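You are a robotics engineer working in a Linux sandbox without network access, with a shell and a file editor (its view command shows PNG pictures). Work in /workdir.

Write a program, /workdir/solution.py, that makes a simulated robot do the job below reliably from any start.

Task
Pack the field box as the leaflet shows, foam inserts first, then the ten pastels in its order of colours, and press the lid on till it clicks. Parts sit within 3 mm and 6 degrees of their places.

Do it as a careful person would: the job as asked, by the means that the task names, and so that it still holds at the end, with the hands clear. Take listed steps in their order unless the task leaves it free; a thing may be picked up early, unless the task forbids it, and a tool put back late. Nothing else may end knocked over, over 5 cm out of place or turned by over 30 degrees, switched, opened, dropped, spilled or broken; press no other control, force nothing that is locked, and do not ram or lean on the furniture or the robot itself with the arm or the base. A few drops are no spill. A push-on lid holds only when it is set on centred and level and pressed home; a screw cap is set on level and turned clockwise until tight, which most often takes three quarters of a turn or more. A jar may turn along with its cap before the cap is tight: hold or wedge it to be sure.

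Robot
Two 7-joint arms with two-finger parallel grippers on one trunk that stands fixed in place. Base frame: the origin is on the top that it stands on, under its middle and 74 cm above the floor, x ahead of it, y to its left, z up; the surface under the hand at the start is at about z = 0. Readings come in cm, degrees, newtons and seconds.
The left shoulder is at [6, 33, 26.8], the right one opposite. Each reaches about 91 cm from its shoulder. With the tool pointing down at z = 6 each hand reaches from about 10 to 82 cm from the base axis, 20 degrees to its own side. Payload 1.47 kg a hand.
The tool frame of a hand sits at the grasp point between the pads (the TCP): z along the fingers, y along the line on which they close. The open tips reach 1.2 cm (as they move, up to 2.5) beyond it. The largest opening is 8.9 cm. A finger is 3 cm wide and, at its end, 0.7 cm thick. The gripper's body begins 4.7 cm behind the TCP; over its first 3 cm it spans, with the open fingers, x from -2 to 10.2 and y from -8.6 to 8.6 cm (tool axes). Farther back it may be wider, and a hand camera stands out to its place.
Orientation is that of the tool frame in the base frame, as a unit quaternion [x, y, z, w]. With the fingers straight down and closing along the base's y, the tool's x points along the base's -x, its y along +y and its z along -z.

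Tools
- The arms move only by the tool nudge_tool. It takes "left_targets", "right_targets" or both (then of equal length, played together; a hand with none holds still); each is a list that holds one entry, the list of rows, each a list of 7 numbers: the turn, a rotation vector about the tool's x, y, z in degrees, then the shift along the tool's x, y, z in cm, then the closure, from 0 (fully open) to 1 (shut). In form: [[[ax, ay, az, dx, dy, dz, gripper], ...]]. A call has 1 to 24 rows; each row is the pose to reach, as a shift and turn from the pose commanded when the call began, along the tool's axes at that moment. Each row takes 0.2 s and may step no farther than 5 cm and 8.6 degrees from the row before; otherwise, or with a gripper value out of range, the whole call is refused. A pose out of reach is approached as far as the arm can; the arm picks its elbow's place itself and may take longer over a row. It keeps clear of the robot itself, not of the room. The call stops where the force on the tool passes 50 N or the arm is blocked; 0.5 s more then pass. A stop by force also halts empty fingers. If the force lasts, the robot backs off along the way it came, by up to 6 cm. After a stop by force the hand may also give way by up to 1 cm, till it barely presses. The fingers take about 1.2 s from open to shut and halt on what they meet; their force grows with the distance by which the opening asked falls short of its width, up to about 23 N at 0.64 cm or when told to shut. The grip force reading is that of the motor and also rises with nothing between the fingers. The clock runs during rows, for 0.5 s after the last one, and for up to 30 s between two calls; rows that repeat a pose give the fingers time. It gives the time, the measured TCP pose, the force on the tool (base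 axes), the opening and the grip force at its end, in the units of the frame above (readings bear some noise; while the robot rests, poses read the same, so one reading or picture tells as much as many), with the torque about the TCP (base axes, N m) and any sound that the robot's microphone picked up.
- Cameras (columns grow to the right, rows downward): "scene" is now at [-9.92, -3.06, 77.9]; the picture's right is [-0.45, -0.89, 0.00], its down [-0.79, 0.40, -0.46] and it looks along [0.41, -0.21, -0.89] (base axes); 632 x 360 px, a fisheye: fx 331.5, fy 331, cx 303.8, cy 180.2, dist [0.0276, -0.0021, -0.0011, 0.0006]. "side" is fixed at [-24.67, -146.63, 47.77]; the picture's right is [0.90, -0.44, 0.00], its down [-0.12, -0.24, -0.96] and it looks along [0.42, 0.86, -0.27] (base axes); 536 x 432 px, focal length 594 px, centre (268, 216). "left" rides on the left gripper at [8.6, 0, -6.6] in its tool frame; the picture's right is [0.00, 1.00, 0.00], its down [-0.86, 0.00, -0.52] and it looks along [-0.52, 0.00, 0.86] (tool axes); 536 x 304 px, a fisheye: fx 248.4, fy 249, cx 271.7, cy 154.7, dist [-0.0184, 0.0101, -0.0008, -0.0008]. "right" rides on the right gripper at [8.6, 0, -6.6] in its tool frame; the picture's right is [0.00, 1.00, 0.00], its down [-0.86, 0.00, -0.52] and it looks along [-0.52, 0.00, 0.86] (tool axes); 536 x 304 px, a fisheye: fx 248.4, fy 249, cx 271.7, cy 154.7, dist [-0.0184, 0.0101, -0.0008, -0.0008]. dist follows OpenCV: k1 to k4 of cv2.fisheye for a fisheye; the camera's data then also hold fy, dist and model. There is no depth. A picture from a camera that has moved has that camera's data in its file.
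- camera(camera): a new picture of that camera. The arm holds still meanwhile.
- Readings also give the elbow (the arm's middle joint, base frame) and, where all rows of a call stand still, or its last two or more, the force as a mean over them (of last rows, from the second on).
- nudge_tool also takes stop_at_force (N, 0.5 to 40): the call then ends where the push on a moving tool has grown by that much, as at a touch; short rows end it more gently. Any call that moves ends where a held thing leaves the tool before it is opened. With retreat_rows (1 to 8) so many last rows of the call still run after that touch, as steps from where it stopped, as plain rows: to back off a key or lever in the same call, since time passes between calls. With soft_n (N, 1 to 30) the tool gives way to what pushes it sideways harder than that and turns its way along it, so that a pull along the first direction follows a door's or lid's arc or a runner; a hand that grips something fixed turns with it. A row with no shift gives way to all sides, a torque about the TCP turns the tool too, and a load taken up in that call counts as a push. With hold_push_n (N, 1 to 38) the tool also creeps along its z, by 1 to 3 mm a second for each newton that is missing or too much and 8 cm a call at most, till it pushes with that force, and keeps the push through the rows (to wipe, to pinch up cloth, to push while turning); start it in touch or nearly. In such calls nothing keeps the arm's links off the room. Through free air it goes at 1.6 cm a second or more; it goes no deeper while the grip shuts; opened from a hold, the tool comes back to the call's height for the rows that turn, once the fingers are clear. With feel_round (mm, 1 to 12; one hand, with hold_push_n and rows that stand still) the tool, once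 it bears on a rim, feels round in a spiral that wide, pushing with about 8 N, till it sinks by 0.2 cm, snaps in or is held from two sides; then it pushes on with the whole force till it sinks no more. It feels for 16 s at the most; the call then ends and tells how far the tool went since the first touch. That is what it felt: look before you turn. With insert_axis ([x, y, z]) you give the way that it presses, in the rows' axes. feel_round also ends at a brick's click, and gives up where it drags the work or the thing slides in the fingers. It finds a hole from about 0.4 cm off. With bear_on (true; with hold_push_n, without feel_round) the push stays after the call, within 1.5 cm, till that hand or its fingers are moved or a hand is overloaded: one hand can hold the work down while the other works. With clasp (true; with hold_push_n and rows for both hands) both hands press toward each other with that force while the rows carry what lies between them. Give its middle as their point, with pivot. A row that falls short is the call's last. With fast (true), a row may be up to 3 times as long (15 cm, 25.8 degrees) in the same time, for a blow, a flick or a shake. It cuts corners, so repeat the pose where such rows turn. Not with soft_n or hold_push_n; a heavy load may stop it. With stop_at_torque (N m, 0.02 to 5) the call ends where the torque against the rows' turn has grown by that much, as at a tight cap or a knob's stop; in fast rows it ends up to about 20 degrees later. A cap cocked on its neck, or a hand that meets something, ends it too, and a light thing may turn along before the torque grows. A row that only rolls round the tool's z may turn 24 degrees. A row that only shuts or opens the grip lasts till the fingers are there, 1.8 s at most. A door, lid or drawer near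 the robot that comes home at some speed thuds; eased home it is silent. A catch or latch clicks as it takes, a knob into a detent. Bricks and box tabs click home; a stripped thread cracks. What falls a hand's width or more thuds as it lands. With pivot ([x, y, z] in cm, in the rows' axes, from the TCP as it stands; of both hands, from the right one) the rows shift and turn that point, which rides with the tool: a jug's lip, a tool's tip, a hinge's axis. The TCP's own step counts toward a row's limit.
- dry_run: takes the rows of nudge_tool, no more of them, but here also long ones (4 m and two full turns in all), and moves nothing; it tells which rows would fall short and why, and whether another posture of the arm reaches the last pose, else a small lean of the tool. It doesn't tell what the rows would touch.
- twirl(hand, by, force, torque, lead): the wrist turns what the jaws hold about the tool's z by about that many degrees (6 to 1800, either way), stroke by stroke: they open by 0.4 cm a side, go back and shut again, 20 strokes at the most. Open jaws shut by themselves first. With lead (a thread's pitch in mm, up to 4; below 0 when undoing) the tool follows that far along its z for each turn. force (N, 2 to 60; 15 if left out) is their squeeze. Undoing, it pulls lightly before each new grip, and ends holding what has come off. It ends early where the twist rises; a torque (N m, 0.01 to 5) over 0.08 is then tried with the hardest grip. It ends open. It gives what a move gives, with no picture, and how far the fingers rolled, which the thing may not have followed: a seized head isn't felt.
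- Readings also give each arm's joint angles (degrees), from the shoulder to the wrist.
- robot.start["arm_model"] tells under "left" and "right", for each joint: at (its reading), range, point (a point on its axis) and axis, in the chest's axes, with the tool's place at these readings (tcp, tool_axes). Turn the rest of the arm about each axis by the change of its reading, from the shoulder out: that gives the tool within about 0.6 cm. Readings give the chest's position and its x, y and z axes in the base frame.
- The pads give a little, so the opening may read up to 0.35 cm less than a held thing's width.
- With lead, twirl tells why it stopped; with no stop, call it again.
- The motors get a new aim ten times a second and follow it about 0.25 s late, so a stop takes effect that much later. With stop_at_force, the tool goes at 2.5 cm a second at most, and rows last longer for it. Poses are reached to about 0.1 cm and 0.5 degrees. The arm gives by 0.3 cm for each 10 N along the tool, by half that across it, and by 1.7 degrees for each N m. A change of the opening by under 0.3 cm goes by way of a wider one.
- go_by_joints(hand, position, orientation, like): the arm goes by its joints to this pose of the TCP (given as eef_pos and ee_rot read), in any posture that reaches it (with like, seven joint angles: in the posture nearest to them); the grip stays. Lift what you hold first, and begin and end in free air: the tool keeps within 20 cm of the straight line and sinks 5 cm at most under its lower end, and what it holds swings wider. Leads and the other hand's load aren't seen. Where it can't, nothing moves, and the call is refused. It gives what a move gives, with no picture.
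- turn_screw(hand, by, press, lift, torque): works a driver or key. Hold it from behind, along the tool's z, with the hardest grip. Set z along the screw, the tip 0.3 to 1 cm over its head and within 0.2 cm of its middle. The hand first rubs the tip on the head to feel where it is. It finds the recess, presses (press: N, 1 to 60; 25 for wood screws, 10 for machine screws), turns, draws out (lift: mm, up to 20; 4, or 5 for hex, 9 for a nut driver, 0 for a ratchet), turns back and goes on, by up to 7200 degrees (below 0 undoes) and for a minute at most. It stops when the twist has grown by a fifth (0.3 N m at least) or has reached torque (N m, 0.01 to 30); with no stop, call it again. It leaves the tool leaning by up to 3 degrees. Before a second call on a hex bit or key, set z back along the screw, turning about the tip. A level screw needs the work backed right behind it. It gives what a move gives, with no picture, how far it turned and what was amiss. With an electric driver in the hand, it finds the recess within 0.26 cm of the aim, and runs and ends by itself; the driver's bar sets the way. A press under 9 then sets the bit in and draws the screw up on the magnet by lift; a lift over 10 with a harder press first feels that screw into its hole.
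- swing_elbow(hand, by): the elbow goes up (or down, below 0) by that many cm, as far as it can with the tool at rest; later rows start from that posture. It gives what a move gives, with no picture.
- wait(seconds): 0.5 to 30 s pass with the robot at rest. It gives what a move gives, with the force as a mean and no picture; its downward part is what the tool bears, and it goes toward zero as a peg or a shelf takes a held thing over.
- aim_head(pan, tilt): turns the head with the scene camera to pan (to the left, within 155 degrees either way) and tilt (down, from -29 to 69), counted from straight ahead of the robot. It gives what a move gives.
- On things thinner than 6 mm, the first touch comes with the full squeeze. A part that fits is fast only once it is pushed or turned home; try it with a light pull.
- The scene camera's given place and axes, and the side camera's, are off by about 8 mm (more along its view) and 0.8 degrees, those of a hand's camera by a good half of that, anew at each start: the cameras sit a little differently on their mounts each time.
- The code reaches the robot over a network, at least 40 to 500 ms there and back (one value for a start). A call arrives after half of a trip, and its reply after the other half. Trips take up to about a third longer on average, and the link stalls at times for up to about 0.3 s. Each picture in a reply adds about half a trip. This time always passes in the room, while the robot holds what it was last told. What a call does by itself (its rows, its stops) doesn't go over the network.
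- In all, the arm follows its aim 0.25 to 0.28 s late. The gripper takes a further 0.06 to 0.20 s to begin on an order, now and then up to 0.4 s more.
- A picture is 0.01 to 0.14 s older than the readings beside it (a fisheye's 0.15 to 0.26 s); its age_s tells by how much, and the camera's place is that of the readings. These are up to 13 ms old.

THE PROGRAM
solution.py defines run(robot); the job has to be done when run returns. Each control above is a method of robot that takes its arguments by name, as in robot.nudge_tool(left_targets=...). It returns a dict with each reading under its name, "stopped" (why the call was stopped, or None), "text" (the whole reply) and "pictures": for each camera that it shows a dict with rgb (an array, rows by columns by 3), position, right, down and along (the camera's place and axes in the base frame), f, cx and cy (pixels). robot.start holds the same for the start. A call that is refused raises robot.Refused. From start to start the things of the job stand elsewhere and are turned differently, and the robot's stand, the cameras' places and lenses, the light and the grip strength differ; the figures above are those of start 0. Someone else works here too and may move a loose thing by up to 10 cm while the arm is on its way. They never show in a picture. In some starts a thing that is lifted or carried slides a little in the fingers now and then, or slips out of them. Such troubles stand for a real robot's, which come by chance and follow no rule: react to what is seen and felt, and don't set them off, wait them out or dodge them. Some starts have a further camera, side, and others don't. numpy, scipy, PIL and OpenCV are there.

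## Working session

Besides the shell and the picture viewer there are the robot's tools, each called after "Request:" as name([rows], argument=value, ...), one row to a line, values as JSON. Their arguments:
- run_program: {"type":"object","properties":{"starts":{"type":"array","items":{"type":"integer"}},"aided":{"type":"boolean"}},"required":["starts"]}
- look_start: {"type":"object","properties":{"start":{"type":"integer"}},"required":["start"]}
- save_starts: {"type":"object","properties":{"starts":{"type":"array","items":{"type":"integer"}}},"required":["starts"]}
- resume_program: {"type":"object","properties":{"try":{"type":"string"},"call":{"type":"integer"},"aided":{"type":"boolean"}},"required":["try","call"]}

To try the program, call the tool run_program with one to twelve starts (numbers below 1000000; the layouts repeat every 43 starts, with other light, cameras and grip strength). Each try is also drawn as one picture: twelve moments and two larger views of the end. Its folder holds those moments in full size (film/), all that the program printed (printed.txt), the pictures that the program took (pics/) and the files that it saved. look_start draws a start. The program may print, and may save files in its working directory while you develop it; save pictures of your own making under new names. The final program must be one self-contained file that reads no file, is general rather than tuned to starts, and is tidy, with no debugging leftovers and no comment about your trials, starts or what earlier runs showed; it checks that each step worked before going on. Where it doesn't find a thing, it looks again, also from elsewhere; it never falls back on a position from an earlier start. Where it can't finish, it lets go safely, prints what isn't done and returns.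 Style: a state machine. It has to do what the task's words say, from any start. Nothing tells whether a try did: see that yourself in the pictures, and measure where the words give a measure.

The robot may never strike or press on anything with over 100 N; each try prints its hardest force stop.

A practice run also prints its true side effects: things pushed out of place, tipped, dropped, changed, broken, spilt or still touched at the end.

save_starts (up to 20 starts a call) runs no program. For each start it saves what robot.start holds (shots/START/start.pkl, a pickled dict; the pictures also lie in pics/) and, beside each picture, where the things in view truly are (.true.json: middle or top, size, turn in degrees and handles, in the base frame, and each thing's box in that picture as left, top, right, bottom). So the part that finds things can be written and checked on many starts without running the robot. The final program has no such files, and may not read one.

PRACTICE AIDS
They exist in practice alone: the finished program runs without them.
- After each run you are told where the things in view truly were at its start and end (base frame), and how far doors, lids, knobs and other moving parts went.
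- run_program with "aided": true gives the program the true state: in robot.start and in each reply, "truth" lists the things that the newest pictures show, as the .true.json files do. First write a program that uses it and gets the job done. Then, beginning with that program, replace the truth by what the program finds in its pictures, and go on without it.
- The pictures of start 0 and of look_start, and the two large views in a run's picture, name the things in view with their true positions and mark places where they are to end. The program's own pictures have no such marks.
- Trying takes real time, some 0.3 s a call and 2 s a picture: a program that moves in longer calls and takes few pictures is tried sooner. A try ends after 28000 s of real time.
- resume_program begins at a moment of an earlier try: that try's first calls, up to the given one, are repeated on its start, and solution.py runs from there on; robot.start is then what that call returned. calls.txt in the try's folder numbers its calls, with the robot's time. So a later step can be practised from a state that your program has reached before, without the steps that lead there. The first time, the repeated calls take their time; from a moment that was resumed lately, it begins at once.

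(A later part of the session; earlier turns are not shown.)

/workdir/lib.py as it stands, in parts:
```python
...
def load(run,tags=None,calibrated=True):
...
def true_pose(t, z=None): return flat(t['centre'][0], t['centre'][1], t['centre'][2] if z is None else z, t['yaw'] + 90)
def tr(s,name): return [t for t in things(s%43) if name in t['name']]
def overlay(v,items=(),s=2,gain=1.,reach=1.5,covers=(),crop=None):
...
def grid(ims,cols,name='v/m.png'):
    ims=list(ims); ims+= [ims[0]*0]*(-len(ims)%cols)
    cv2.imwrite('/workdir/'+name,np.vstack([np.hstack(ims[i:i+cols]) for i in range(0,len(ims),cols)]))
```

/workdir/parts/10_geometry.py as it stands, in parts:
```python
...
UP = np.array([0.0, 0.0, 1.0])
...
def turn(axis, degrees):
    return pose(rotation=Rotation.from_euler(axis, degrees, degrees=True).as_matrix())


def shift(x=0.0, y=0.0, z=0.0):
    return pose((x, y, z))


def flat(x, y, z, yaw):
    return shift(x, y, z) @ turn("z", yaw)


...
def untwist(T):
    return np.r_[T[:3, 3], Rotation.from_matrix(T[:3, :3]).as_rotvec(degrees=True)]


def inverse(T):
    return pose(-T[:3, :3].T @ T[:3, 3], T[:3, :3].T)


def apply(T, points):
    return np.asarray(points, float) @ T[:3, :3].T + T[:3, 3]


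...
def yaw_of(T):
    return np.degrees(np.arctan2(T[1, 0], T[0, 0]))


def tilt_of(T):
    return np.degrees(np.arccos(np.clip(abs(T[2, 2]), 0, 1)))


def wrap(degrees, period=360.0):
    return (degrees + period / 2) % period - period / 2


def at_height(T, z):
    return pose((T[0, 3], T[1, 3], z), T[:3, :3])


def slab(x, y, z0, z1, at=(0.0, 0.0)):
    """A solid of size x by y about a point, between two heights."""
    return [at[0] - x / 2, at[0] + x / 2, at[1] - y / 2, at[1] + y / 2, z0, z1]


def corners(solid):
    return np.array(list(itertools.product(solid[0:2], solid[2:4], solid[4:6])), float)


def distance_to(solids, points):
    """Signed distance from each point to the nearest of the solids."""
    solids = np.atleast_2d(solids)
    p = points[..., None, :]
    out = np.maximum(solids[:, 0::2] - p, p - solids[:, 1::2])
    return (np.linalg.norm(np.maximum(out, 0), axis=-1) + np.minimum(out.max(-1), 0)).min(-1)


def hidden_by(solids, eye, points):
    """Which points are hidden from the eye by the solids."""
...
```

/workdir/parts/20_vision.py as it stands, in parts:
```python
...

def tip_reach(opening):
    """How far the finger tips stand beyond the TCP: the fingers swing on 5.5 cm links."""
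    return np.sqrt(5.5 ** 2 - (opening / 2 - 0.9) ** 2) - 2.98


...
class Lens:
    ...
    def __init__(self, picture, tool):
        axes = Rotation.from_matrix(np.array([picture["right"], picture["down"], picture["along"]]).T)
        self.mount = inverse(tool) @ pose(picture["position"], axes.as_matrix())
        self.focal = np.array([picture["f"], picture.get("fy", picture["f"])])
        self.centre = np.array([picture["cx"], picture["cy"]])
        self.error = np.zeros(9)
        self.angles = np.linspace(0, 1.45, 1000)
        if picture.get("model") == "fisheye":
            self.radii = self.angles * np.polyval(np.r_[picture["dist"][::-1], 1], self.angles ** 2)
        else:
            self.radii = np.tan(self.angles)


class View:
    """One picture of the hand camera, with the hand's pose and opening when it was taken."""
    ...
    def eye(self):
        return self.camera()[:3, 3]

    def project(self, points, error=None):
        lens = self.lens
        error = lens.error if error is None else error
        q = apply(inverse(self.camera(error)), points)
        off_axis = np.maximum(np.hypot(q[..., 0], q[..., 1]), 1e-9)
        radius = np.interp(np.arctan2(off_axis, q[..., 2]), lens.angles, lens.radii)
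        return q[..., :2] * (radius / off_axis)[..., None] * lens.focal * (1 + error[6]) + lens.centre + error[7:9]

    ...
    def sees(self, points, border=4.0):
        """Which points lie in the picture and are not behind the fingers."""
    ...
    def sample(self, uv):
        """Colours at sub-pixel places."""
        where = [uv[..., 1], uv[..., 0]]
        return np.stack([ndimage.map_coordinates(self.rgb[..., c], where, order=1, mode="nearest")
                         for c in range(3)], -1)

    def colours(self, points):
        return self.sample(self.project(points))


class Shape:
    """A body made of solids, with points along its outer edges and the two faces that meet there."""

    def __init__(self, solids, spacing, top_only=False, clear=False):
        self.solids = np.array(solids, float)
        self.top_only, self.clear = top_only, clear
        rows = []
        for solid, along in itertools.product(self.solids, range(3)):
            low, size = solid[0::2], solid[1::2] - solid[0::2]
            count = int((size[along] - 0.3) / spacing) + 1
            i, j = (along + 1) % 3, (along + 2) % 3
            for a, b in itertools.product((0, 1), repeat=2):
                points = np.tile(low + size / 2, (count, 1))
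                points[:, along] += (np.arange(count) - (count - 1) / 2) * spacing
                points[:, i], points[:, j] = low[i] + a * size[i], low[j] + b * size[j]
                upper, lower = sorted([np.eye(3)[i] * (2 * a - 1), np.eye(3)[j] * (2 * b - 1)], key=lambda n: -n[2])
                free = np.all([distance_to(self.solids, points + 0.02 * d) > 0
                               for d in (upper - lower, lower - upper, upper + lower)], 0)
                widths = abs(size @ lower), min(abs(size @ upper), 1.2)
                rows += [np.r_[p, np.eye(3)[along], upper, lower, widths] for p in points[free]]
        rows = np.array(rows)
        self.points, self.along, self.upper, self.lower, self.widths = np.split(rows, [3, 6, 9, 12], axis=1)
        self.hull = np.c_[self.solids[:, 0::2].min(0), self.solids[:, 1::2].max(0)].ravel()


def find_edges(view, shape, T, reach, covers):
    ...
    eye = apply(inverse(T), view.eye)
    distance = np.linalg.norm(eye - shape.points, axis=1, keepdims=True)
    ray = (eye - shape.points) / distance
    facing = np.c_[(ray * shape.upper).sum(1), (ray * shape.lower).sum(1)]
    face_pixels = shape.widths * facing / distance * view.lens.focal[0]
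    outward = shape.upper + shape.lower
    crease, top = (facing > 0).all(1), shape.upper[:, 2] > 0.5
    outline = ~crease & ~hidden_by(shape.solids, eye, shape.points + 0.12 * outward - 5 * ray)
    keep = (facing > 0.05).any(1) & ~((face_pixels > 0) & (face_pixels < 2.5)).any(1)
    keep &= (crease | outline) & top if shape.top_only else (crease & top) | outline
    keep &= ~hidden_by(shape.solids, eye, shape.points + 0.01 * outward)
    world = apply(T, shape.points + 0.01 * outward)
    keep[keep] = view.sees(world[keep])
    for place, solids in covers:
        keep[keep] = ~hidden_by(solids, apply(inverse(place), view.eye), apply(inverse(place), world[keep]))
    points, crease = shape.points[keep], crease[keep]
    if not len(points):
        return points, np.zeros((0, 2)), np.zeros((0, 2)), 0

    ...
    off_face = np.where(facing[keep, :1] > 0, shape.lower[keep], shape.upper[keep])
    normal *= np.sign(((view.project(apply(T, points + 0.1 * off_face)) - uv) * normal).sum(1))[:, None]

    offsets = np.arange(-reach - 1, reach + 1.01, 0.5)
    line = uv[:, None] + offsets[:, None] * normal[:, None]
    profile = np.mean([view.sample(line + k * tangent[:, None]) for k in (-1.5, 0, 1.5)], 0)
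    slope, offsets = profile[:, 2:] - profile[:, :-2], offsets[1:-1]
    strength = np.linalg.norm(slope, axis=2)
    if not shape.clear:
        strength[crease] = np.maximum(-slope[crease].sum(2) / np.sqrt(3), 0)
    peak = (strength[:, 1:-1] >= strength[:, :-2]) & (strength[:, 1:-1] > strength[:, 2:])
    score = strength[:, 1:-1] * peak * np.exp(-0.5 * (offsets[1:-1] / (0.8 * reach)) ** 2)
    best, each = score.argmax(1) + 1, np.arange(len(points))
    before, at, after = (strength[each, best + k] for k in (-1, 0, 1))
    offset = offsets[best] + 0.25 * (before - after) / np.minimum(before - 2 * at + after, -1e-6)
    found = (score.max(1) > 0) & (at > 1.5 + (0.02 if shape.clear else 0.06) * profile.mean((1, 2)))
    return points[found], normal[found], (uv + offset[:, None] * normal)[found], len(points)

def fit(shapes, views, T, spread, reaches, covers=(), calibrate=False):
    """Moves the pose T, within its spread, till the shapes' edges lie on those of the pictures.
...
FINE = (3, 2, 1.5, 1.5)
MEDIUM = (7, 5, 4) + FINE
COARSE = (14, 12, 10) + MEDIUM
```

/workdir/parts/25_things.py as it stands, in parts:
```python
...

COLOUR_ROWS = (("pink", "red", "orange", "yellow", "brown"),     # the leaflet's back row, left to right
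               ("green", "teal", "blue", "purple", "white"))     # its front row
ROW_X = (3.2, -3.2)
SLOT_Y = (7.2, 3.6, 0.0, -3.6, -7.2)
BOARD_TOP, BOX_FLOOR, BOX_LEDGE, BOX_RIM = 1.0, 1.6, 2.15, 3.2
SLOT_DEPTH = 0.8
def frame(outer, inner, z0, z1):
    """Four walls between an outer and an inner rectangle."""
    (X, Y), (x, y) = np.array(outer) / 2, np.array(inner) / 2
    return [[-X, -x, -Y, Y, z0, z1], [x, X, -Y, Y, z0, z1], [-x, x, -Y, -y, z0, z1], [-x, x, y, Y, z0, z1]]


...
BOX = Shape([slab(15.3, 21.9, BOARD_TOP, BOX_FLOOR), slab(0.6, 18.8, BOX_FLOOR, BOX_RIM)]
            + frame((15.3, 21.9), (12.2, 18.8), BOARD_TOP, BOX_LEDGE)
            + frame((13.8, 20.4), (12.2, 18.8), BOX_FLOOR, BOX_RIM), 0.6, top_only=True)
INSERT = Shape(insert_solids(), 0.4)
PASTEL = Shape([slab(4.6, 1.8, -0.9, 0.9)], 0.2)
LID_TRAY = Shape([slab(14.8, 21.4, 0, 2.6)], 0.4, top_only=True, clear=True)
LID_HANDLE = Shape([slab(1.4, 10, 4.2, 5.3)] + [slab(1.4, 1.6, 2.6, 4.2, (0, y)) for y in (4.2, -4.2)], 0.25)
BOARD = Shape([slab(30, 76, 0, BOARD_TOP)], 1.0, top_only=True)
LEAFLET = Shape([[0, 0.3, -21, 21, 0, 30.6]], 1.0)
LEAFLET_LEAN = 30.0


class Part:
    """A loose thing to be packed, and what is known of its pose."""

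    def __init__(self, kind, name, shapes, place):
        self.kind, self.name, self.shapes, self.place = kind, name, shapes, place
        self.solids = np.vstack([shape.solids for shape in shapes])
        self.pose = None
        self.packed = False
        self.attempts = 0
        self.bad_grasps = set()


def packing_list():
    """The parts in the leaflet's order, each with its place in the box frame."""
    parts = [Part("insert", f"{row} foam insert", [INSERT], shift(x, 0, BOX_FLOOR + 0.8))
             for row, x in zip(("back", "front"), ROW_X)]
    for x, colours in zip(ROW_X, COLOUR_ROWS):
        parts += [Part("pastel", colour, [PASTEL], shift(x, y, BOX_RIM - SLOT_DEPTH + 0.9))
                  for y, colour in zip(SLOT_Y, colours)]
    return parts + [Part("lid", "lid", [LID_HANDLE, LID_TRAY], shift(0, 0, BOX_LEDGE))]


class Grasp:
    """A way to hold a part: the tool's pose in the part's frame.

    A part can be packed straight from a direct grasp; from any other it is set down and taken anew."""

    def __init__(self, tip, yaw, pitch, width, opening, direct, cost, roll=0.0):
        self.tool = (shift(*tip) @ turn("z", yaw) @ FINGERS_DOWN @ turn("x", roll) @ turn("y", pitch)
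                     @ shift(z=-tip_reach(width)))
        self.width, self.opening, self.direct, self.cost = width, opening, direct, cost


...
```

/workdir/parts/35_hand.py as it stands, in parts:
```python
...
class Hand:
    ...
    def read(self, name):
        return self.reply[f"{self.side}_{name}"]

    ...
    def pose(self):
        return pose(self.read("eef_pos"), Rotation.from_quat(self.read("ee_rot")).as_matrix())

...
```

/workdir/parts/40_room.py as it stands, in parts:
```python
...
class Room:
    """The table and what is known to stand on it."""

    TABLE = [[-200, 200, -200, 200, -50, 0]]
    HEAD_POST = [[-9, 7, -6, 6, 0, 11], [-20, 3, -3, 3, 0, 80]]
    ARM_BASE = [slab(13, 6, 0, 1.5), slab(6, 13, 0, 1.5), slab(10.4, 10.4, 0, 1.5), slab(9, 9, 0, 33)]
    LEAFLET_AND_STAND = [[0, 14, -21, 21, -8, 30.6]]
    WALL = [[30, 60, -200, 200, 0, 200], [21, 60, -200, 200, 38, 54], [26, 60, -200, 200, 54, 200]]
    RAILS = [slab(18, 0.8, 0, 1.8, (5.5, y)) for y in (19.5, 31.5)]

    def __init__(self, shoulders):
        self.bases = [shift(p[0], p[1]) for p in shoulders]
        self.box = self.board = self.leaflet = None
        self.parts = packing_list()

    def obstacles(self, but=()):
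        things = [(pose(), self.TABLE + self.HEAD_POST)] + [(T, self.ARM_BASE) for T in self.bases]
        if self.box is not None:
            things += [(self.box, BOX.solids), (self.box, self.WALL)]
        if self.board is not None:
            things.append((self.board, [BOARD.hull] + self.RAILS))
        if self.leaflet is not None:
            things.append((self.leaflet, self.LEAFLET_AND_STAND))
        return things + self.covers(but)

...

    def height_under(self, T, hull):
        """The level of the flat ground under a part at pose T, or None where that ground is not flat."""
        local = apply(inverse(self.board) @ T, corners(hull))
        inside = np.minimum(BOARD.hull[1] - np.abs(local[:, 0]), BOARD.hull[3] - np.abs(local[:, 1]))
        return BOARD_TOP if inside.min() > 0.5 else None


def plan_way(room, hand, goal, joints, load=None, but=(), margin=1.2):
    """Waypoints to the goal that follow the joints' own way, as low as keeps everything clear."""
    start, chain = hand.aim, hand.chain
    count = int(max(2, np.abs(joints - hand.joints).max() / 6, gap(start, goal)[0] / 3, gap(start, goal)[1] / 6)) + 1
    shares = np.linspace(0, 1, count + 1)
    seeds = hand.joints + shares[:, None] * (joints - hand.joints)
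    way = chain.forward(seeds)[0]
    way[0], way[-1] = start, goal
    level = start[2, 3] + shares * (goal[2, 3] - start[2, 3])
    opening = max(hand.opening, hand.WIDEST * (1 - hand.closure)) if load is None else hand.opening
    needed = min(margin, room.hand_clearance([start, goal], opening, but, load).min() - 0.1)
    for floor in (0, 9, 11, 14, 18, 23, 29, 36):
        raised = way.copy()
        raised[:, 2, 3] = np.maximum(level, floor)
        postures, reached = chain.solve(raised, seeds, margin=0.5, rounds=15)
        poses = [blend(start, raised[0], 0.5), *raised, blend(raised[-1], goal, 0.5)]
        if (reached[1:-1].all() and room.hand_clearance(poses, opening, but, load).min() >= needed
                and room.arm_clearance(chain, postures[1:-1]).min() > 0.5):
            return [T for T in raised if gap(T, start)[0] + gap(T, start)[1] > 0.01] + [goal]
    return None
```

```bash
cd /workdir && python3 - <<'E'
p='/workdir/parts/40_room.py'
s=open(p).read()
s=s.replace("""    WALL = [[30, 60, -200, 200, 0, 200], [21, 60, -200, 200, 38, 54], [26, 60, -200, 200, 54, 200]]""",
"""    WALL_PEGS_SHELF = [[30, 60, -200, 200, 0, 200], [22, 60, -200, 200, 40, 52], [7, 60, -200, 200, 69, 200]]
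    GRIPPER = [[-4, 12, -10, 10, -32, 3]]""").replace("self.WALL)","self.WALL_PEGS_SHELF)")
s=s.replace("self.box = self.board = self.leaflet = None","self.box = self.board = self.leaflet = self.idle_hand = None")
s=s.replace("""        return things + self.covers(but)""","""        if self.idle_hand is not None:
            things.append((self.idle_hand, self.GRIPPER))
        return things + self.covers(but)

    def screens(self):
        \"\"\"The tall things that may stand between the camera and the table.\"\"\"
        things = [(pose(), self.HEAD_POST)] + [(T, self.ARM_BASE) for T in self.bases]
        return things + ([] if self.leaflet is None else [(self.leaflet, LEAFLET.solids)])""")
open(p,'w').write(s)
p='/workdir/parts/20_vision.py'
s=open(p).read()
s=s.replace("""    def __init__(self, solids, spacing, top_only=False, clear=False):
        self.solids = np.array(solids, float)
        self.top_only, self.clear = top_only, clear""","""    def __init__(self, solids, spacing, top_only=False, clear=False, outline_only=False):
        self.solids = np.array(solids, float)
        self.top_only, self.clear, self.outline_only = top_only, clear, outline_only""")
s=s.replace("""    keep = (facing > 0.05).any(1) & ~((face_pixels > 0) & (face_pixels < 2.5)).any(1)
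    keep &= (crease | outline) & top if shape.top_only else (crease & top) | outline
""","""    keep = outline
    if not shape.outline_only:
        keep = (facing > 0.05).any(1) & ~((face_pixels > 0) & (face_pixels < 2.5)).any(1)
        keep &= (crease | outline) & top if shape.top_only else (crease & top) | outline
""")
s=s.replace("""    if not shape.clear:
        strength[crease]""","""    if shape.outline_only:
        strength = np.maximum(-slope.sum(2), 0)
    elif not shape.clear:
        strength[crease]""")
s=s.replace("""        self.error = np.zeros(9)
""","""        self.error = np.zeros(9)
        self.grey = np.full(3, 115.0)
""")
s=s.replace("""    def colours(self, points):
        return self.sample(self.project(points))
""","""    def colours(self, points):
        return self.sample(self.project(points))

    def keyed(self, colour):
        \"\"\"The same view, bright where it shows this colour and dark elsewhere.\"\"\"
        key = 100 + 80 * np.clip(likeness(self.rgb, self.lens.grey, colour), -1.2, 1.8)
        return View(np.dstack([cv2.GaussianBlur(key, (0, 0), 0.9)] * 3), self.tool, self.opening, self.lens)
""")
s=s.replace('''def tip_reach(opening):''','''# A colour's tint is the log of its red, green and blue against neutral grey, less their mean.
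TINTS = {"pink": (0.24, -0.21, -0.03), "red": (0.94, -0.46, -0.48), "orange": (0.8, 0.18, -0.98),
         "yellow": (0.49, 0.4, -0.89), "brown": (0.45, -0.01, -0.44), "green": (-0.34, 0.54, -0.2),
         "teal": (-0.93, 0.47, 0.46), "blue": (-0.61, -0.12, 0.73), "purple": (0.12, -0.52, 0.4),
         "white": (0.0, 0.0, 0.0), "wood": (0.29, 0.02, -0.31), "table": (0.13, 0.03, -0.16)}


def tint_and_level(rgb, grey):
    log = np.log((rgb + 4) / (grey + 4)).astype(np.float32)
    level = log.mean(-1)
    return log - level[..., None], level


def likeness(rgb, grey, colour):
    """A measure for each pixel that is about 1 higher on a thing of this colour than around it."""
    tint, level = tint_and_level(rgb, grey)
    if colour == "white":
        return np.maximum(level - 2.5 * np.linalg.norm(tint, axis=-1), -0.6) / 0.6
    if colour == "black":
        return np.minimum(-level - 2 * np.linalg.norm(tint, axis=-1), 1.2) / 0.8
    if colour == "warm":
        return np.clip(tint[..., 0] - tint[..., 2], -0.1, 0.7) / 0.6
    known = np.array(list(TINTS.values()), np.float32)
    nearest = (tint @ known.T - (known ** 2).sum(1) / 2).argmax(-1)
    return (nearest == list(TINTS).index(colour)).astype(np.float32)


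def tip_reach(opening):''')
open(p,'w').write(s)
p='/workdir/parts/25_things.py'
s=open(p).read()
s=s.replace('''LEAFLET_LEAN = 30.0
''','''LEAFLET_LEAN = 30.0
BOX_OUTLINE = Shape([slab(15.3, 21.9, BOARD_TOP, BOX_LEDGE), slab(13.8, 20.4, BOX_LEDGE, BOX_RIM)], 0.6,
                    outline_only=True)
BOARD_FROM_BOX = shift(-5.5)
''')
s=s.replace('''    def __init__(self, kind, name, shapes, place):
        self.kind, self.name, self.shapes, self.place = kind, name, shapes, place
        self.solids = np.vstack([shape.solids for shape in shapes])
''','''    def __init__(self, kind, name, colour, shapes, place):
        self.kind, self.name, self.colour, self.shapes, self.place = kind, name, colour, shapes, place
        self.solids = np.vstack([shape.solids for shape in shapes])
        self.outline = Shape(shapes[0].solids if kind == "lid" else [shapes[0].hull], 0.3, outline_only=True)
        self.hull = np.c_[self.solids[:, 0::2].min(0), self.solids[:, 1::2].max(0)].ravel()
''')
s=s.replace('''f"{row} foam insert", [INSERT]''','''f"{row} foam insert", "black", [INSERT]''').replace('''Part("pastel", colour, [PASTEL]''','''Part("pastel", f"{colour} pastel", colour, [PASTEL]''').replace('''"lid", "lid", [LID''','''"lid", "lid", "wood", [LID''')
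open(p,'w').write(s)
E
cat > parts/50_find.py <<'E'

# ---------------------------------------------------------------------------
# Finding things
# ---------------------------------------------------------------------------

class Chart:
    """Pictures laid out flat on a level plane, in which rectangles of a colour are sought."""

    def __init__(self, views, room, centre, radius, z, cell=0.4):
        self.cell, self.grey = cell, views[0].lens.grey
        steps = np.arange(-radius, radius + cell / 2, cell)
        self.points = np.stack(np.meshgrid(centre[0] + steps, centre[1] + steps, [z], indexing="ij"), -1)[:, :, 0]
        points = self.points.reshape(-1, 3)
        self.colours, self.weights = [], []
        for view in views:
            seen = view.sees(points, border=1)
            for T, solids in room.screens():
                seen[seen] = ~hidden_by(solids, apply(inverse(T), view.eye), apply(inverse(T), points[seen]))
            weight = seen * ((view.eye[2] - z) / np.linalg.norm(points - view.eye, axis=1)) ** 6
            self.colours.append(view.colours(self.points))
            self.weights.append(weight.reshape(self.points.shape[:2]))

    def kernel(self, size, yaw, ring, offset):
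        """Weights that take the mean around a rectangle from the mean inside it."""
        half = int((np.hypot(*size) / 2 + 1.5 * ring + abs(offset)) / self.cell) + 1
        x, y = np.mgrid[-half:half + 1, -half:half + 1] * self.cell
        c, s = np.cos(np.radians(yaw)), np.sin(np.radians(yaw))
        out = np.maximum(np.abs(c * x + s * y - offset) - size[0] / 2, np.abs(c * y - s * x) - size[1] / 2)
        inside = np.clip(0.5 - out / self.cell, 0, 1)
        around = np.clip(0.5 - (np.abs(out - ring) - ring / 2) / self.cell, 0, 1)
        return inside / inside.sum() - around / around.sum()

    def find(self, colour, rectangles, count, yaws=None, ring=0.9):
        """The best places for a pattern of rectangles (size, offset along x, sign), with their scores."""
        weight = np.sum(self.weights, 0)
        if not weight.any():
            return []
        like = sum(w * likeness(rgb, self.grey, colour) for rgb, w in zip(self.colours, self.weights))
        like = np.where(weight > 0, like / (weight + 1e-12), np.nan)
        like = np.nan_to_num(like - np.nanmedian(like)).astype(np.float32)
        size = rectangles[0][0]
        yaws = np.arange(0, 180, 70 / max(size)) if yaws is None else yaws
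        scores = np.array([sum(sign * cv2.filter2D(like, -1, self.kernel(size, yaw, ring, offset),
                                                   borderType=cv2.BORDER_CONSTANT)
                               for size, offset, sign in rectangles) for yaw in yaws])
        best, found = scores.max(0), []
        for _ in range(count):
            i, j = np.unravel_index(best.argmax(), best.shape)
            found.append((best[i, j], flat(*self.points[i, j], yaws[scores[:, i, j].argmax()])))
            near = self.kernel(np.add(size, [min(size), 0.5 * max(size)] if size[1] > size[0] else 2), 0, 1, 0)
            local = apply(inverse(found[-1][1]), self.points)
            best[(np.abs(local[..., :2]) < 0.85 * np.array(size)).all(-1)] = -9
        return found


def along_sight(T, eye, z):
    """The pose T slid along the line of sight from the eye to the height z."""
    return pose(eye + (T[:3, 3] - eye) * (z - eye[2]) / (T[2, 3] - eye[2]), T[:3, :3])


FLAT = [1, 1, 0.01, 0.02, 0.02, 10]
FREE = [1, 1, 0.7, 12, 12, 10]


def find_box(view, room):
    """The rough pose of the wooden box on its grey board, or None."""
    chart = Chart([view], room, view.eye, 60, BOX_LEDGE, cell=1.0)
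    pattern = [((15.3, 21.9), 0, 1), ((30, 76), BOARD_FROM_BOX[0, 3], -1)]
    for score, T in chart.find("warm", pattern, 3, yaws=np.arange(-90, 90, 3), ring=2.0):
        T, match = fit([BOX_OUTLINE], [view.keyed("warm")], at_height(T, 0), [2, 2, 1, 0.1, 0.1, 5], MEDIUM)
        if score > 0.6 and match > 0.5:
            return along_sight(T, view.eye, 0)
    return None


def calibrate(views, box):
    """Finds the box's exact pose together with the camera's error and its picture of grey."""
    spread = [2, 2, 0.03, 0.05, 0.05, 4]
    box, _ = fit([BOX_OUTLINE], [view.keyed("warm") for view in views], box, spread, (24, 18) + COARSE[:-2],
                 calibrate=True)
    box, match = fit([BOX], views, box, spread, (4,) + FINE + FINE, calibrate=True)
    around = apply(box, [[x, y, BOARD_TOP] for x in np.arange(-10, 9) for y in (-14, -13, -12, 12)])
    views[0].lens.grey = np.median(np.vstack([view.colours(around[view.sees(around)]) for view in views]), 0)
    return box, match


def find_leaflet(views, box):
    """The pose of the leaflet's face, which leans back behind the box, or None."""
    best, keyed = (0, None), [view.keyed("white") for view in views]
    for y in np.arange(-15, 15.1, 2.5):
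        T = box @ shift(11.4, y, 0.4) @ turn("y", LEAFLET_LEAN)
        T, match = fit([LEAFLET], views, T, [1, 3, 0.5, 2, 0.5, 1], (8, 6, 4, 3, 2))
        best = max(best, (match, T), key=lambda pair: pair[0])
    return best


def measure(part, views, rough, room):
    """The pose of a loose part near the rough one, and how well it matches the pictures."""
    nearest = min(views, key=lambda view: np.linalg.norm(view.eye - rough[:3, 3]))
    keyed = [view.keyed(part.colour) for view in views]
    covers = room.screens()
    results = []
    for level in room.levels_near(rough):
        T = along_sight(rough, nearest.eye, level + part.outline.hull[5] - part.hull[4])
        T = T @ shift(z=-part.outline.hull[5])
        for spread in (FLAT, FREE):
            rest, _ = fit([part.outline], keyed, T, spread, (12, 8, 5, 3), covers)
            rest, match = fit(part.shapes, views, rest, spread, FINE, covers)
            stable = spread is FLAT and room.rests_on(rest, part.hull, level)
            results.append((match + (0.1 if stable else -0.1 if spread is FLAT else 0), match, rest))
    _, match, T = max(results, key=lambda result: result[0])
    return T, match
E
python3 - <<'E'
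p='/workdir/parts/50_find.py'
s=open(p).read()
s=s.replace("""            near = self.kernel(np.add(size, [min(size), 0.5 * max(size)] if size[1] > size[0] else 2), 0, 1, 0)\n""","")
open(p,'w').write(s)
p='/workdir/parts/40_room.py'
s=open(p).read()
a=s.index("    def height_under"); b=s.index("def plan_way")
s=s[:a]+'''    def levels_near(self, T):
        """The heights of the surfaces on which a part near this place may lie."""
        board, box = (apply(inverse(place), T[:3, 3]) * [1, 1, 0] for place in (self.board, self.box))
        inside = min(BOARD.hull[1] - abs(board[0]), BOARD.hull[3] - abs(board[1]))
        levels = [0.0] * (inside < 2) + [BOARD_TOP] * (inside > -5)
        return levels + [BOX_RIM - SLOT_DEPTH, BOX_RIM] * bool(distance_to(BOX.hull, box + 2 * UP) < 1.5)

    def rests_on(self, T, hull, level):
        """Whether a part at pose T can lie flat at this level."""
        sole = apply(inverse(self.board) @ T, corners(hull)[::2])
        sole = np.vstack([np.linspace(a, b, 7) for a, b in itertools.combinations(sole, 2)])
        inside = np.minimum(BOARD.hull[1] - np.abs(sole[:, 0]), BOARD.hull[3] - np.abs(sole[:, 1]))
        return inside.max() < 0.15 if level == 0 else np.median(inside) > 0


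'''+s[b:]
open(p,'w').write(s)
E
cat > t5.py <<'E'
exec(open('lib.py').read())
import sys
RUNS=[('008_start10',10)]+[(f'009_start{s}',s) for s in(14,41,2,27,33,12)]
CAL={}
for run,s in RUNS:
    V=load(run,None,False); room=Room([[6,33],[6,-33]]); t0=time.time()
    B=true_pose(tr(s,'field box')[0],0)
    box=find_box(V[0],room); t1=time.time()
    b2,m=calibrate(V[1:6],box); t2=time.time()
    ml,L=find_leaflet([V[0]],b2); t3=time.time()
    Lt=true_pose(tr(s,'leaflet')[0],0)@shift(-9.65)@turn('y',30)
    print(s,untwist(inverse(B)@box)[[0,1,5]],untwist(inverse(B)@b2)[[0,1,5]],'%.2f'%m,V[0].lens.error[:3],'%.2f'%ml,untwist(inverse(Lt)@L),'%.1f %.1f %.1f'%(t1-t0,t2-t1,t3-t2))
    CAL[s]=(b2,L,V[0].lens.error,V[0].lens.grey)
pickle.dump(CAL,open('cal.pkl','wb'))
E
python3 t5.py
```

```text
10 [-0.08  0.95 -0.24] [-0.    0.03  0.06] 0.94 [ 0.81 -0.02  0.34] 0.99 [-0.16  0.17  0.64  0.12 -0.21  0.03] 0.5 1.2 0.4
14 [ 0.74  0.32 -0.16] [0.01 0.01 0.11] 0.92 [ 0.2   0.55 -0.88] 1.00 [ 0.05 -7.48  0.26  0.26  0.02  0.04] 0.5 1.0 0.3
41 [ 1.16  0.17 -0.36] [-0.01 -0.    0.18] 0.90 [0.15 0.57 0.04] 1.00 [-0.25  0.02  0.77  0.16 -0.18 -0.01] 0.5 1.1 0.4
2 [-0.17  0.07  0.27] [ 0.    0.01 -0.04] 0.92 [ 0.09 -0.17 -0.03] 1.00 [-0.32  0.12  0.48  0.21 -0.04  0.05] 0.4 1.1 0.5
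27 [0.02 0.16 0.09] [0.01 0.01 0.08] 0.93 [-0.25  0.24  0.53] 1.00 [  0.13 -10.05   0.44  -0.07   0.     0.07] 0.4 1.0 0.3
33 [ 0.28  0.47 -0.3 ] [-0.01 -0.03 -0.11] 0.91 [ 0.15  0.44 -0.37] 1.00 [-0.39 -0.2   0.68 -0.09 -0.08  0.46] 0.4 1.0 0.4
12 [-0.08  0.15 -0.37] [-0.02 -0.01 -0.24] 0.90 [ 0.04  0.01 -0.44] 1.00 [-0.28  0.05  0.61  0.43 -0.08 -0.11] 0.4 1.1 0.3
```

```bash
cd /workdir && python3 - <<'E'
p='/workdir/parts/50_find.py'
s=open(p).read()
a=s.index("def find_leaflet"); b=s.index("def measure")
s=s[:a]+'''def find_leaflet(views, box):
    """The pose of the leaflet's face, which leans back behind the box, or None."""
    face = box @ shift(11.3, 0, 0.5) @ turn("y", LEAFLET_LEAN)
    across = np.arange(-40, 40.1, 0.5)
    points = apply(face, [[(0, y, z) for y in across] for z in np.arange(1, 12)])
    votes = np.zeros(len(across))
    for view in views:
        tint, _ = tint_and_level(view.colours(points), view.lens.grey)
        seen = view.sees(points.reshape(-1, 3)).reshape(points.shape[:2])
        votes += (seen * ((np.linalg.norm(tint, axis=-1) < 0.1) - 0.25)).sum(0)
    middle = across[np.argmax([votes[np.abs(across - y) < LEAFLET.hull[3]].sum() for y in across])]
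    face, match = fit([LEAFLET], views, face @ shift(y=middle), [1, 2, 0.5, 2, 0.5, 1], (8, 6, 4, 3, 2))
    return face if match > 0.6 else None


'''+s[b:]
open(p,'w').write(s)
E
cat > t6.py <<'E'
exec(open('lib.py').read())
RUNS=[('008_start10',10)]+[(f'009_start{s}',s) for s in(14,41,2,27,33,12)]
CAL=pickle.load(open('cal.pkl','rb')); ims=[]
for run,s in RUNS:
    V=load(run,None,False); b2,_,V[0].lens.error,V[0].lens.grey=CAL[s]
    L=find_leaflet(V[:6],b2)
    Lt=true_pose(tr(s,'leaflet')[0],0)@shift(-9.65)@turn('y',30)
    print(s,untwist(inverse(Lt)@L)); CAL[s]=(b2,L)+CAL[s][2:]
    z,y=np.mgrid[16:-1:-.1,22:-22:-.1]
    for v in (V[1],V[6]):
        if s in(10,14,41): ims.append(np.clip(v.colours(apply(L,np.stack([0*y,y,z],-1)))[...,::-1],0,255).astype(np.uint8).copy())
pickle.dump(CAL,open('cal.pkl','wb'))
grid(ims,2)
E
python3 t6.py
```

```text
10 [-0.21  0.1   0.59 -0.06 -0.11 -0.1 ]
14 [-0.28  0.06  0.56  0.15 -0.21 -0.23]
41 [-0.23  0.02  0.58  0.08 -0.28 -0.09]
2 [-0.29  0.04  0.58 -0.01 -0.19 -0.12]
27 [-0.25 -0.08  0.56 -0.06 -0.3   0.03]
33 [-0.3  -0.18  0.55 -0.12 -0.31  0.38]
12 [-0.26 -0.04  0.54  0.1  -0.34 -0.32]
```

View /workdir/v/m.png

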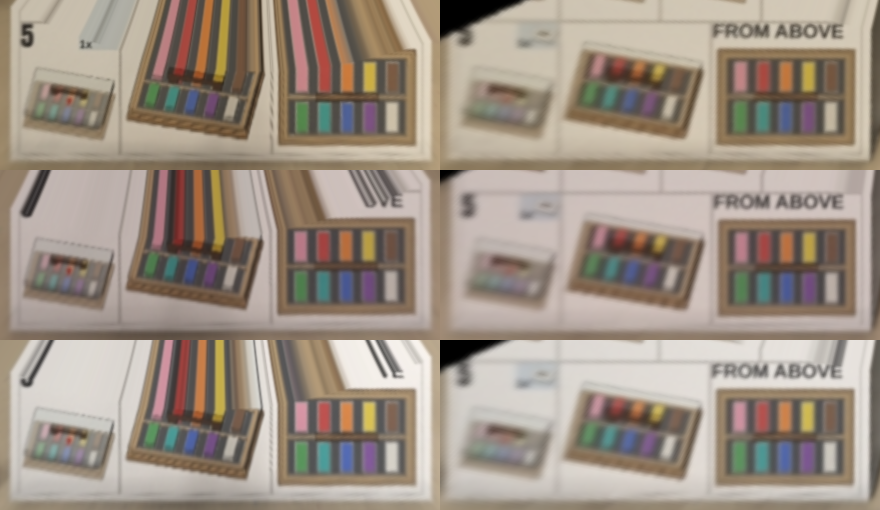

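```bash
cd /workdir && python3 - <<'E'
p='/workdir/parts/25_things.py'
s=open(p).read()
a=s.index("COLOUR_ROWS ="); b=s.index("ROW_X =")
s=s[:a]+'''COLOURS = ("blue", "brown", "green", "orange", "pink", "purple", "red", "teal", "white", "yellow")\n'''+s[b:]
s=s.replace('''LEAFLET_LEAN = 30.0
''','''LEAFLET_LEAN = 30.0
LEAFLET_SWATCHES = [(0, y, z) for z in (8.3, 4.2) for y in np.linspace(-8.2, -17.2, 5)]    # its view from above
''')
a=s.index("def packing_list"); b=s.index("class Grasp")
s=s[:a]+'''def packing_list(colours):
    """The parts in the order of packing, each with its place in the box frame.

    The colours are those of the back row, then of the front row, from left to right."""
    inserts = [Part("insert", f"{row} foam insert", "black", [INSERT], shift(x, 0, BOX_FLOOR + 0.8))
               for row, x in zip(("back", "front"), ROW_X)]
    pastels = [Part("pastel", f"{colour} pastel", colour, [PASTEL], shift(x, y, BOX_RIM - SLOT_DEPTH + 0.9))
               for colour, (x, y) in zip(colours, itertools.product(ROW_X, SLOT_Y))]
    return inserts + pastels + [Part("lid", "lid", "wood", [LID_HANDLE, LID_TRAY], shift(0, 0, BOX_LEDGE))]


'''+s[b:]
open(p,'w').write(s)
p='/workdir/parts/40_room.py'
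s=open(p).read()
s=s.replace("self.parts = packing_list()","self.parts = []")
open(p,'w').write(s)
p='/workdir/parts/50_find.py'
s=open(p).read()
s=s.replace('''def measure(''','''def read_leaflet(views, face):
    """The ten colours in the order of the leaflet's view from above, or None."""
    swatches = apply(face, LEAFLET_SWATCHES)
    tints = [tint_and_level(view.colours(swatches), view.lens.grey)[0] for view in views if view.sees(swatches).all()]
    if not tints:
        return None
    printed = 0.7 * np.array([TINTS[colour] for colour in COLOURS])
    cost = np.linalg.norm(np.median(tints, 0)[:, None] - printed, axis=2)
    places, colours = linear_sum_assignment(cost ** 2)
    return [COLOURS[c] for c in colours] if cost[places, colours].max() < 0.45 else None


def sightings(part, views, room, centre, radius, count):
    """The poses near the centre at which something like this part is seen, best first, with their merit."""
    size = part.outline.hull[1:4:2] * 2
    chart = Chart(views, room, centre, radius, part.outline.hull[5] - part.hull[4] + 0.7, 0.4 if radius > 20 else 0.25)
    found = []
    for score, rough in chart.find(part.colour, [(size, 0, 1)], count):
        seeing = sorted((view for view in views if view.sees(rough[None, :3, 3])[0]),
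                        key=lambda view: np.linalg.norm(view.eye - rough[:3, 3]))
        if score > 0.25 and seeing:
            T, match = measure(part, seeing[:2], rough, room)
            found.append((min(score, 0.8) + match, T, score, match))
    return sorted(found, key=lambda pair: -pair[0])


def measure(''')
open(p,'w').write(s)
E
cat > t7.py <<'E'
exec(open('lib.py').read())
RUNS=[('008_start10',10)]+[(f'009_start{s}',s) for s in(14,41,2,27,33,12)]
CAL=pickle.load(open('cal.pkl','rb')); ims=[]
def err(part,T,s):
    c=[t for t in things(s) if (part.colour if part.kind=='pastel' else part.kind) in t['name']]
    t=min(c,key=lambda t:np.linalg.norm(T[:2,3]-t['centre'][:2]))
    d=apply(T,[0,0,(part.hull[4]+part.hull[5])/2])-t['centre']
    return np.r_[d,wrap(yaw_of(T)-t['yaw']-90,180),tilt_of(T),t['tilt']]
for run,s in RUNS:
    V=load(run,None,False); room=Room([[6,33],[6,-33]]); room.box,room.leaflet,V[0].lens.error,V[0].lens.grey=CAL[s]
    room.board=room.box@BOARD_FROM_BOX
    cols=read_leaflet(V[:6],room.leaflet); print(s,cols if cols!='pink red orange yellow brown green teal blue purple white'.split() else 'ok')
    t0=time.time()
    for part in packing_list(cols)[1:]:
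        F=sightings(part,V[6:],room,apply(room.box,[-8,-8,0]),56,4 if part.kind!='pastel' else 3)
        n=2 if part.kind=='insert' else 1
        for k,f in enumerate(F):
            e=err(part,f[1],s)
            good=np.abs(e[:3]).max()<.25 and abs(e[3])<3 and abs(e[4]-e[5]%90)<5 and f[3]>.7 and f[2]>.5
            if (k<n and not good) or (k>=n and f[0]>0.9): print('   ',part.name,k,'%.2f %.2f'%f[2:],e)
        if len(F)<n: print('   MISSING',part.name)
    print('   t %.0f'%(time.time()-t0))
E
python3 t7.py
```

```text
10 okTraceback (most recent call last):
  File "/workdir/t7.py", line 15, in <module>
    F=sightings(part,V[6:],room,apply(room.box,[-8,-8,0]),56,4 if part.kind!='pastel' else 3)
  File "/workdir/parts/50_find.py", line 122, in sightings
    T, match = measure(part, seeing[:2], rough, room)
               ~~~~~~~^^^^^^^^^^^^^^^^^^^^^^^^^^^^^^^
  File "/workdir/parts/50_find.py", line 133, in measure
    for level in room.levels_near(rough):
                 ~~~~~~~~~~~~~~~~^^^^^^^
  File "/workdir/parts/40_room.py", line 72, in levels_near
    levels = [0.0] * (inside < 2) + [BOARD_TOP] * (inside > -5)
             ~~~~~~^~~~~~~~~~~~~~
TypeError: can't multiply sequence by non-int of type 'numpy.bool'
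```

```bash
cd /workdir && python3 - <<'E'
p='/workdir/parts/40_room.py'
s=open(p).read()
s=s.replace('''        levels = [0.0] * (inside < 2) + [BOARD_TOP] * (inside > -5)
        return levels + [BOX_RIM - SLOT_DEPTH, BOX_RIM] * bool(distance_to(BOX.hull, box + 2 * UP) < 1.5)
''','''        in_box = distance_to(BOX.hull, box + 2 * UP) < 1.5
        levels = (0.0, inside < 2), (BOARD_TOP, inside > -5), (BOX_RIM - SLOT_DEPTH, in_box), (BOX_RIM, in_box)
        return [level for level, possible in levels if possible]
''')
open(p,'w').write(s)
E
python3 t7.py
```

```text
10 ok
    red pastel 0 0.85 1.00 [ 0.12  0.02 -0.02  1.19 10.06  0.  ]
    orange pastel 0 0.75 1.00 [ 0.09  0.07  0.1   0.24 10.17  0.  ]
    white pastel 1 0.99 0.56 [ 17.81  50.6   -1.   -26.03   0.     0.  ]
    white pastel 2 0.95 0.44 [ 18.3   36.16  -1.   -26.71   0.     0.  ]
    lid 0 0.81 0.63 [-0.    0.46 -0.45  1.96  0.    2.  ]
   t 23
14 ok
    front foam insert 2 0.66 0.35 [-0.79  8.97 -0.   86.63  0.    0.  ]
    red pastel 0 0.83 0.89 [-0.2  -0.1   0.43  3.72 12.37 90.  ]
    orange pastel 0 0.74 0.87 [ 0.1  -0.06 -0.    1.47  8.77 14.  ]
    white pastel 1 0.94 0.61 [-24.89  53.84   0.    83.74   0.     0.  ]
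    white pastel 2 0.90 0.45 [-16.02  44.23   0.93  85.99   4.92   0.  ]
    lid 0 0.79 0.67 [-0.16  0.78 -0.85 -0.03  0.    0.  ]
   t 22
41 ok
    front foam insert 2 0.55 0.41 [ -5.8   -6.35  -0.8  -83.64   0.     5.  ]
    white pastel 1 0.86 0.69 [35.53 41.34  0.    7.53  0.   90.  ]
    white pastel 2 0.94 0.59 [35.56 47.38  0.   10.83  0.   90.  ]
    lid 0 0.90 0.66 [-0.21  0.25  0.05 -0.9   0.    4.  ]
   t 20
2 ok
    front foam insert 2 0.60 0.79 [-26.24 -19.33  -0.6   14.88   0.     6.  ]
    yellow pastel 0 0.90 1.00 [0.04 0.15 0.38 1.14 7.42 0.  ]
    white pastel 1 0.91 0.61 [-29.74  77.73  -1.    43.42   0.     0.  ]
    white pastel 2 0.98 0.42 [ 20.92  54.72  -1.   -25.23   0.     0.  ]
    lid 0 0.76 0.62 [ 0.11  0.34 -0.45 -0.34  0.    3.  ]
   t 20
27 ok
    yellow pastel 0 0.90 0.95 [ 0.04  0.09 -0.07  0.44  6.09  0.  ]
    white pastel 1 1.01 0.70 [-49.59   1.43  -1.   -10.21   0.     0.  ]
    white pastel 2 1.02 0.69 [ -5.58  38.75   0.02 -55.26   8.65   0.  ]
    lid 0 0.77 0.37 [ 0.05  0.48 -0.85 -0.66  0.    0.  ]
   t 19
33 ok
    orange pastel 0 0.42 0.99 [-0.03 -0.02  0.   -0.05  0.    0.  ]
   MISSING yellow pastel
    brown pastel 0 0.64 0.98 [ 0.14 -0.11 -0.35 -0.62 11.45  0.  ]
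    brown pastel 1 0.49 0.99 [  0.28   7.48   1.   -77.15   0.     0.  ]
    blue pastel 0 0.83 0.97 [-0.09 -0.14 -0.34 -1.7  15.23 17.  ]
    white pastel 1 0.90 0.76 [31.43 27.92 -1.   31.76  0.    0.  ]
    white pastel 2 0.97 0.43 [31.87 45.61 -1.   28.59  0.    0.  ]
    lid 0 0.88 0.45 [ 0.46  0.28 -0.85 -0.16  0.    0.  ]
   t 19
12 ok
    front foam insert 2 0.58 0.38 [ 17.4  -42.55  -0.03 -79.79   4.27   0.  ]
    white pastel 1 1.05 0.80 [-30.44  71.68  -0.82 -57.01   3.61   0.  ]
    white pastel 2 1.08 0.44 [20.66 42.75 -1.   55.09  0.    0.  ]
    lid 1 0.44 0.52 [  7.54 -27.55  -0.99  88.94   9.54   3.  ]
   t 20
```

```bash
cd /workdir && cat > t8.py <<'E'
exec(open('lib.py').read())
CAL=pickle.load(open('cal.pkl','rb')); ims=[]
for run,s in [('009_start33',33),('009_start12',12),('008_start10',10)]:
    V=load(run,None,False); B,L,V[0].lens.error,V[0].lens.grey=CAL[s]; print(s,V[0].lens.grey)
    for c in('yellow','orange','brown','red'):
        T=true_pose(tr(s,c)[0]); o=[]
        for v in V[6:9]:
            P=apply(T,[[x,y,.9] for x in(-1,0,1) for y in(-.2,.2)])
            if v.sees(P).all(): o.append(np.median(v.colours(P),0).round().astype(int).tolist())
        print('  ',c,o)
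    ims.append(overlay(V[6],[],2,crop=(120,40,420,300)))
grid(ims,3)
E
python3 t8.py
```

```text
33 [116.5  111.31 105.77]
   yellow [[231, 227, 103], [215, 204, 79], [235, 234, 120]]
   orange [[208, 102, 21], [215, 134, 63], [233, 148, 73]]
   brown [[84, 49, 28], [121, 72, 44], [135, 82, 51]]
   red [[206, 44, 40], [208, 51, 47], [224, 59, 55]]
12 [92.91 88.8  83.29]
   yellow [[186, 154, 23], [164, 135, 19], [225, 195, 46]]
   orange [[242, 130, 40], [213, 106, 23]]
   brown [[122, 74, 44], [63, 36, 20]]
   red [[174, 36, 32], [157, 36, 31]]
10 [106.85 102.67  96.11]
   yellow [[232, 206, 55]]
   orange [[193, 92, 19], [245, 136, 47], [242, 136, 50]]
   brown [[78, 44, 23], [127, 75, 43], [126, 77, 46]]
   red [[170, 35, 31], [220, 49, 44], [217, 52, 47]]
```

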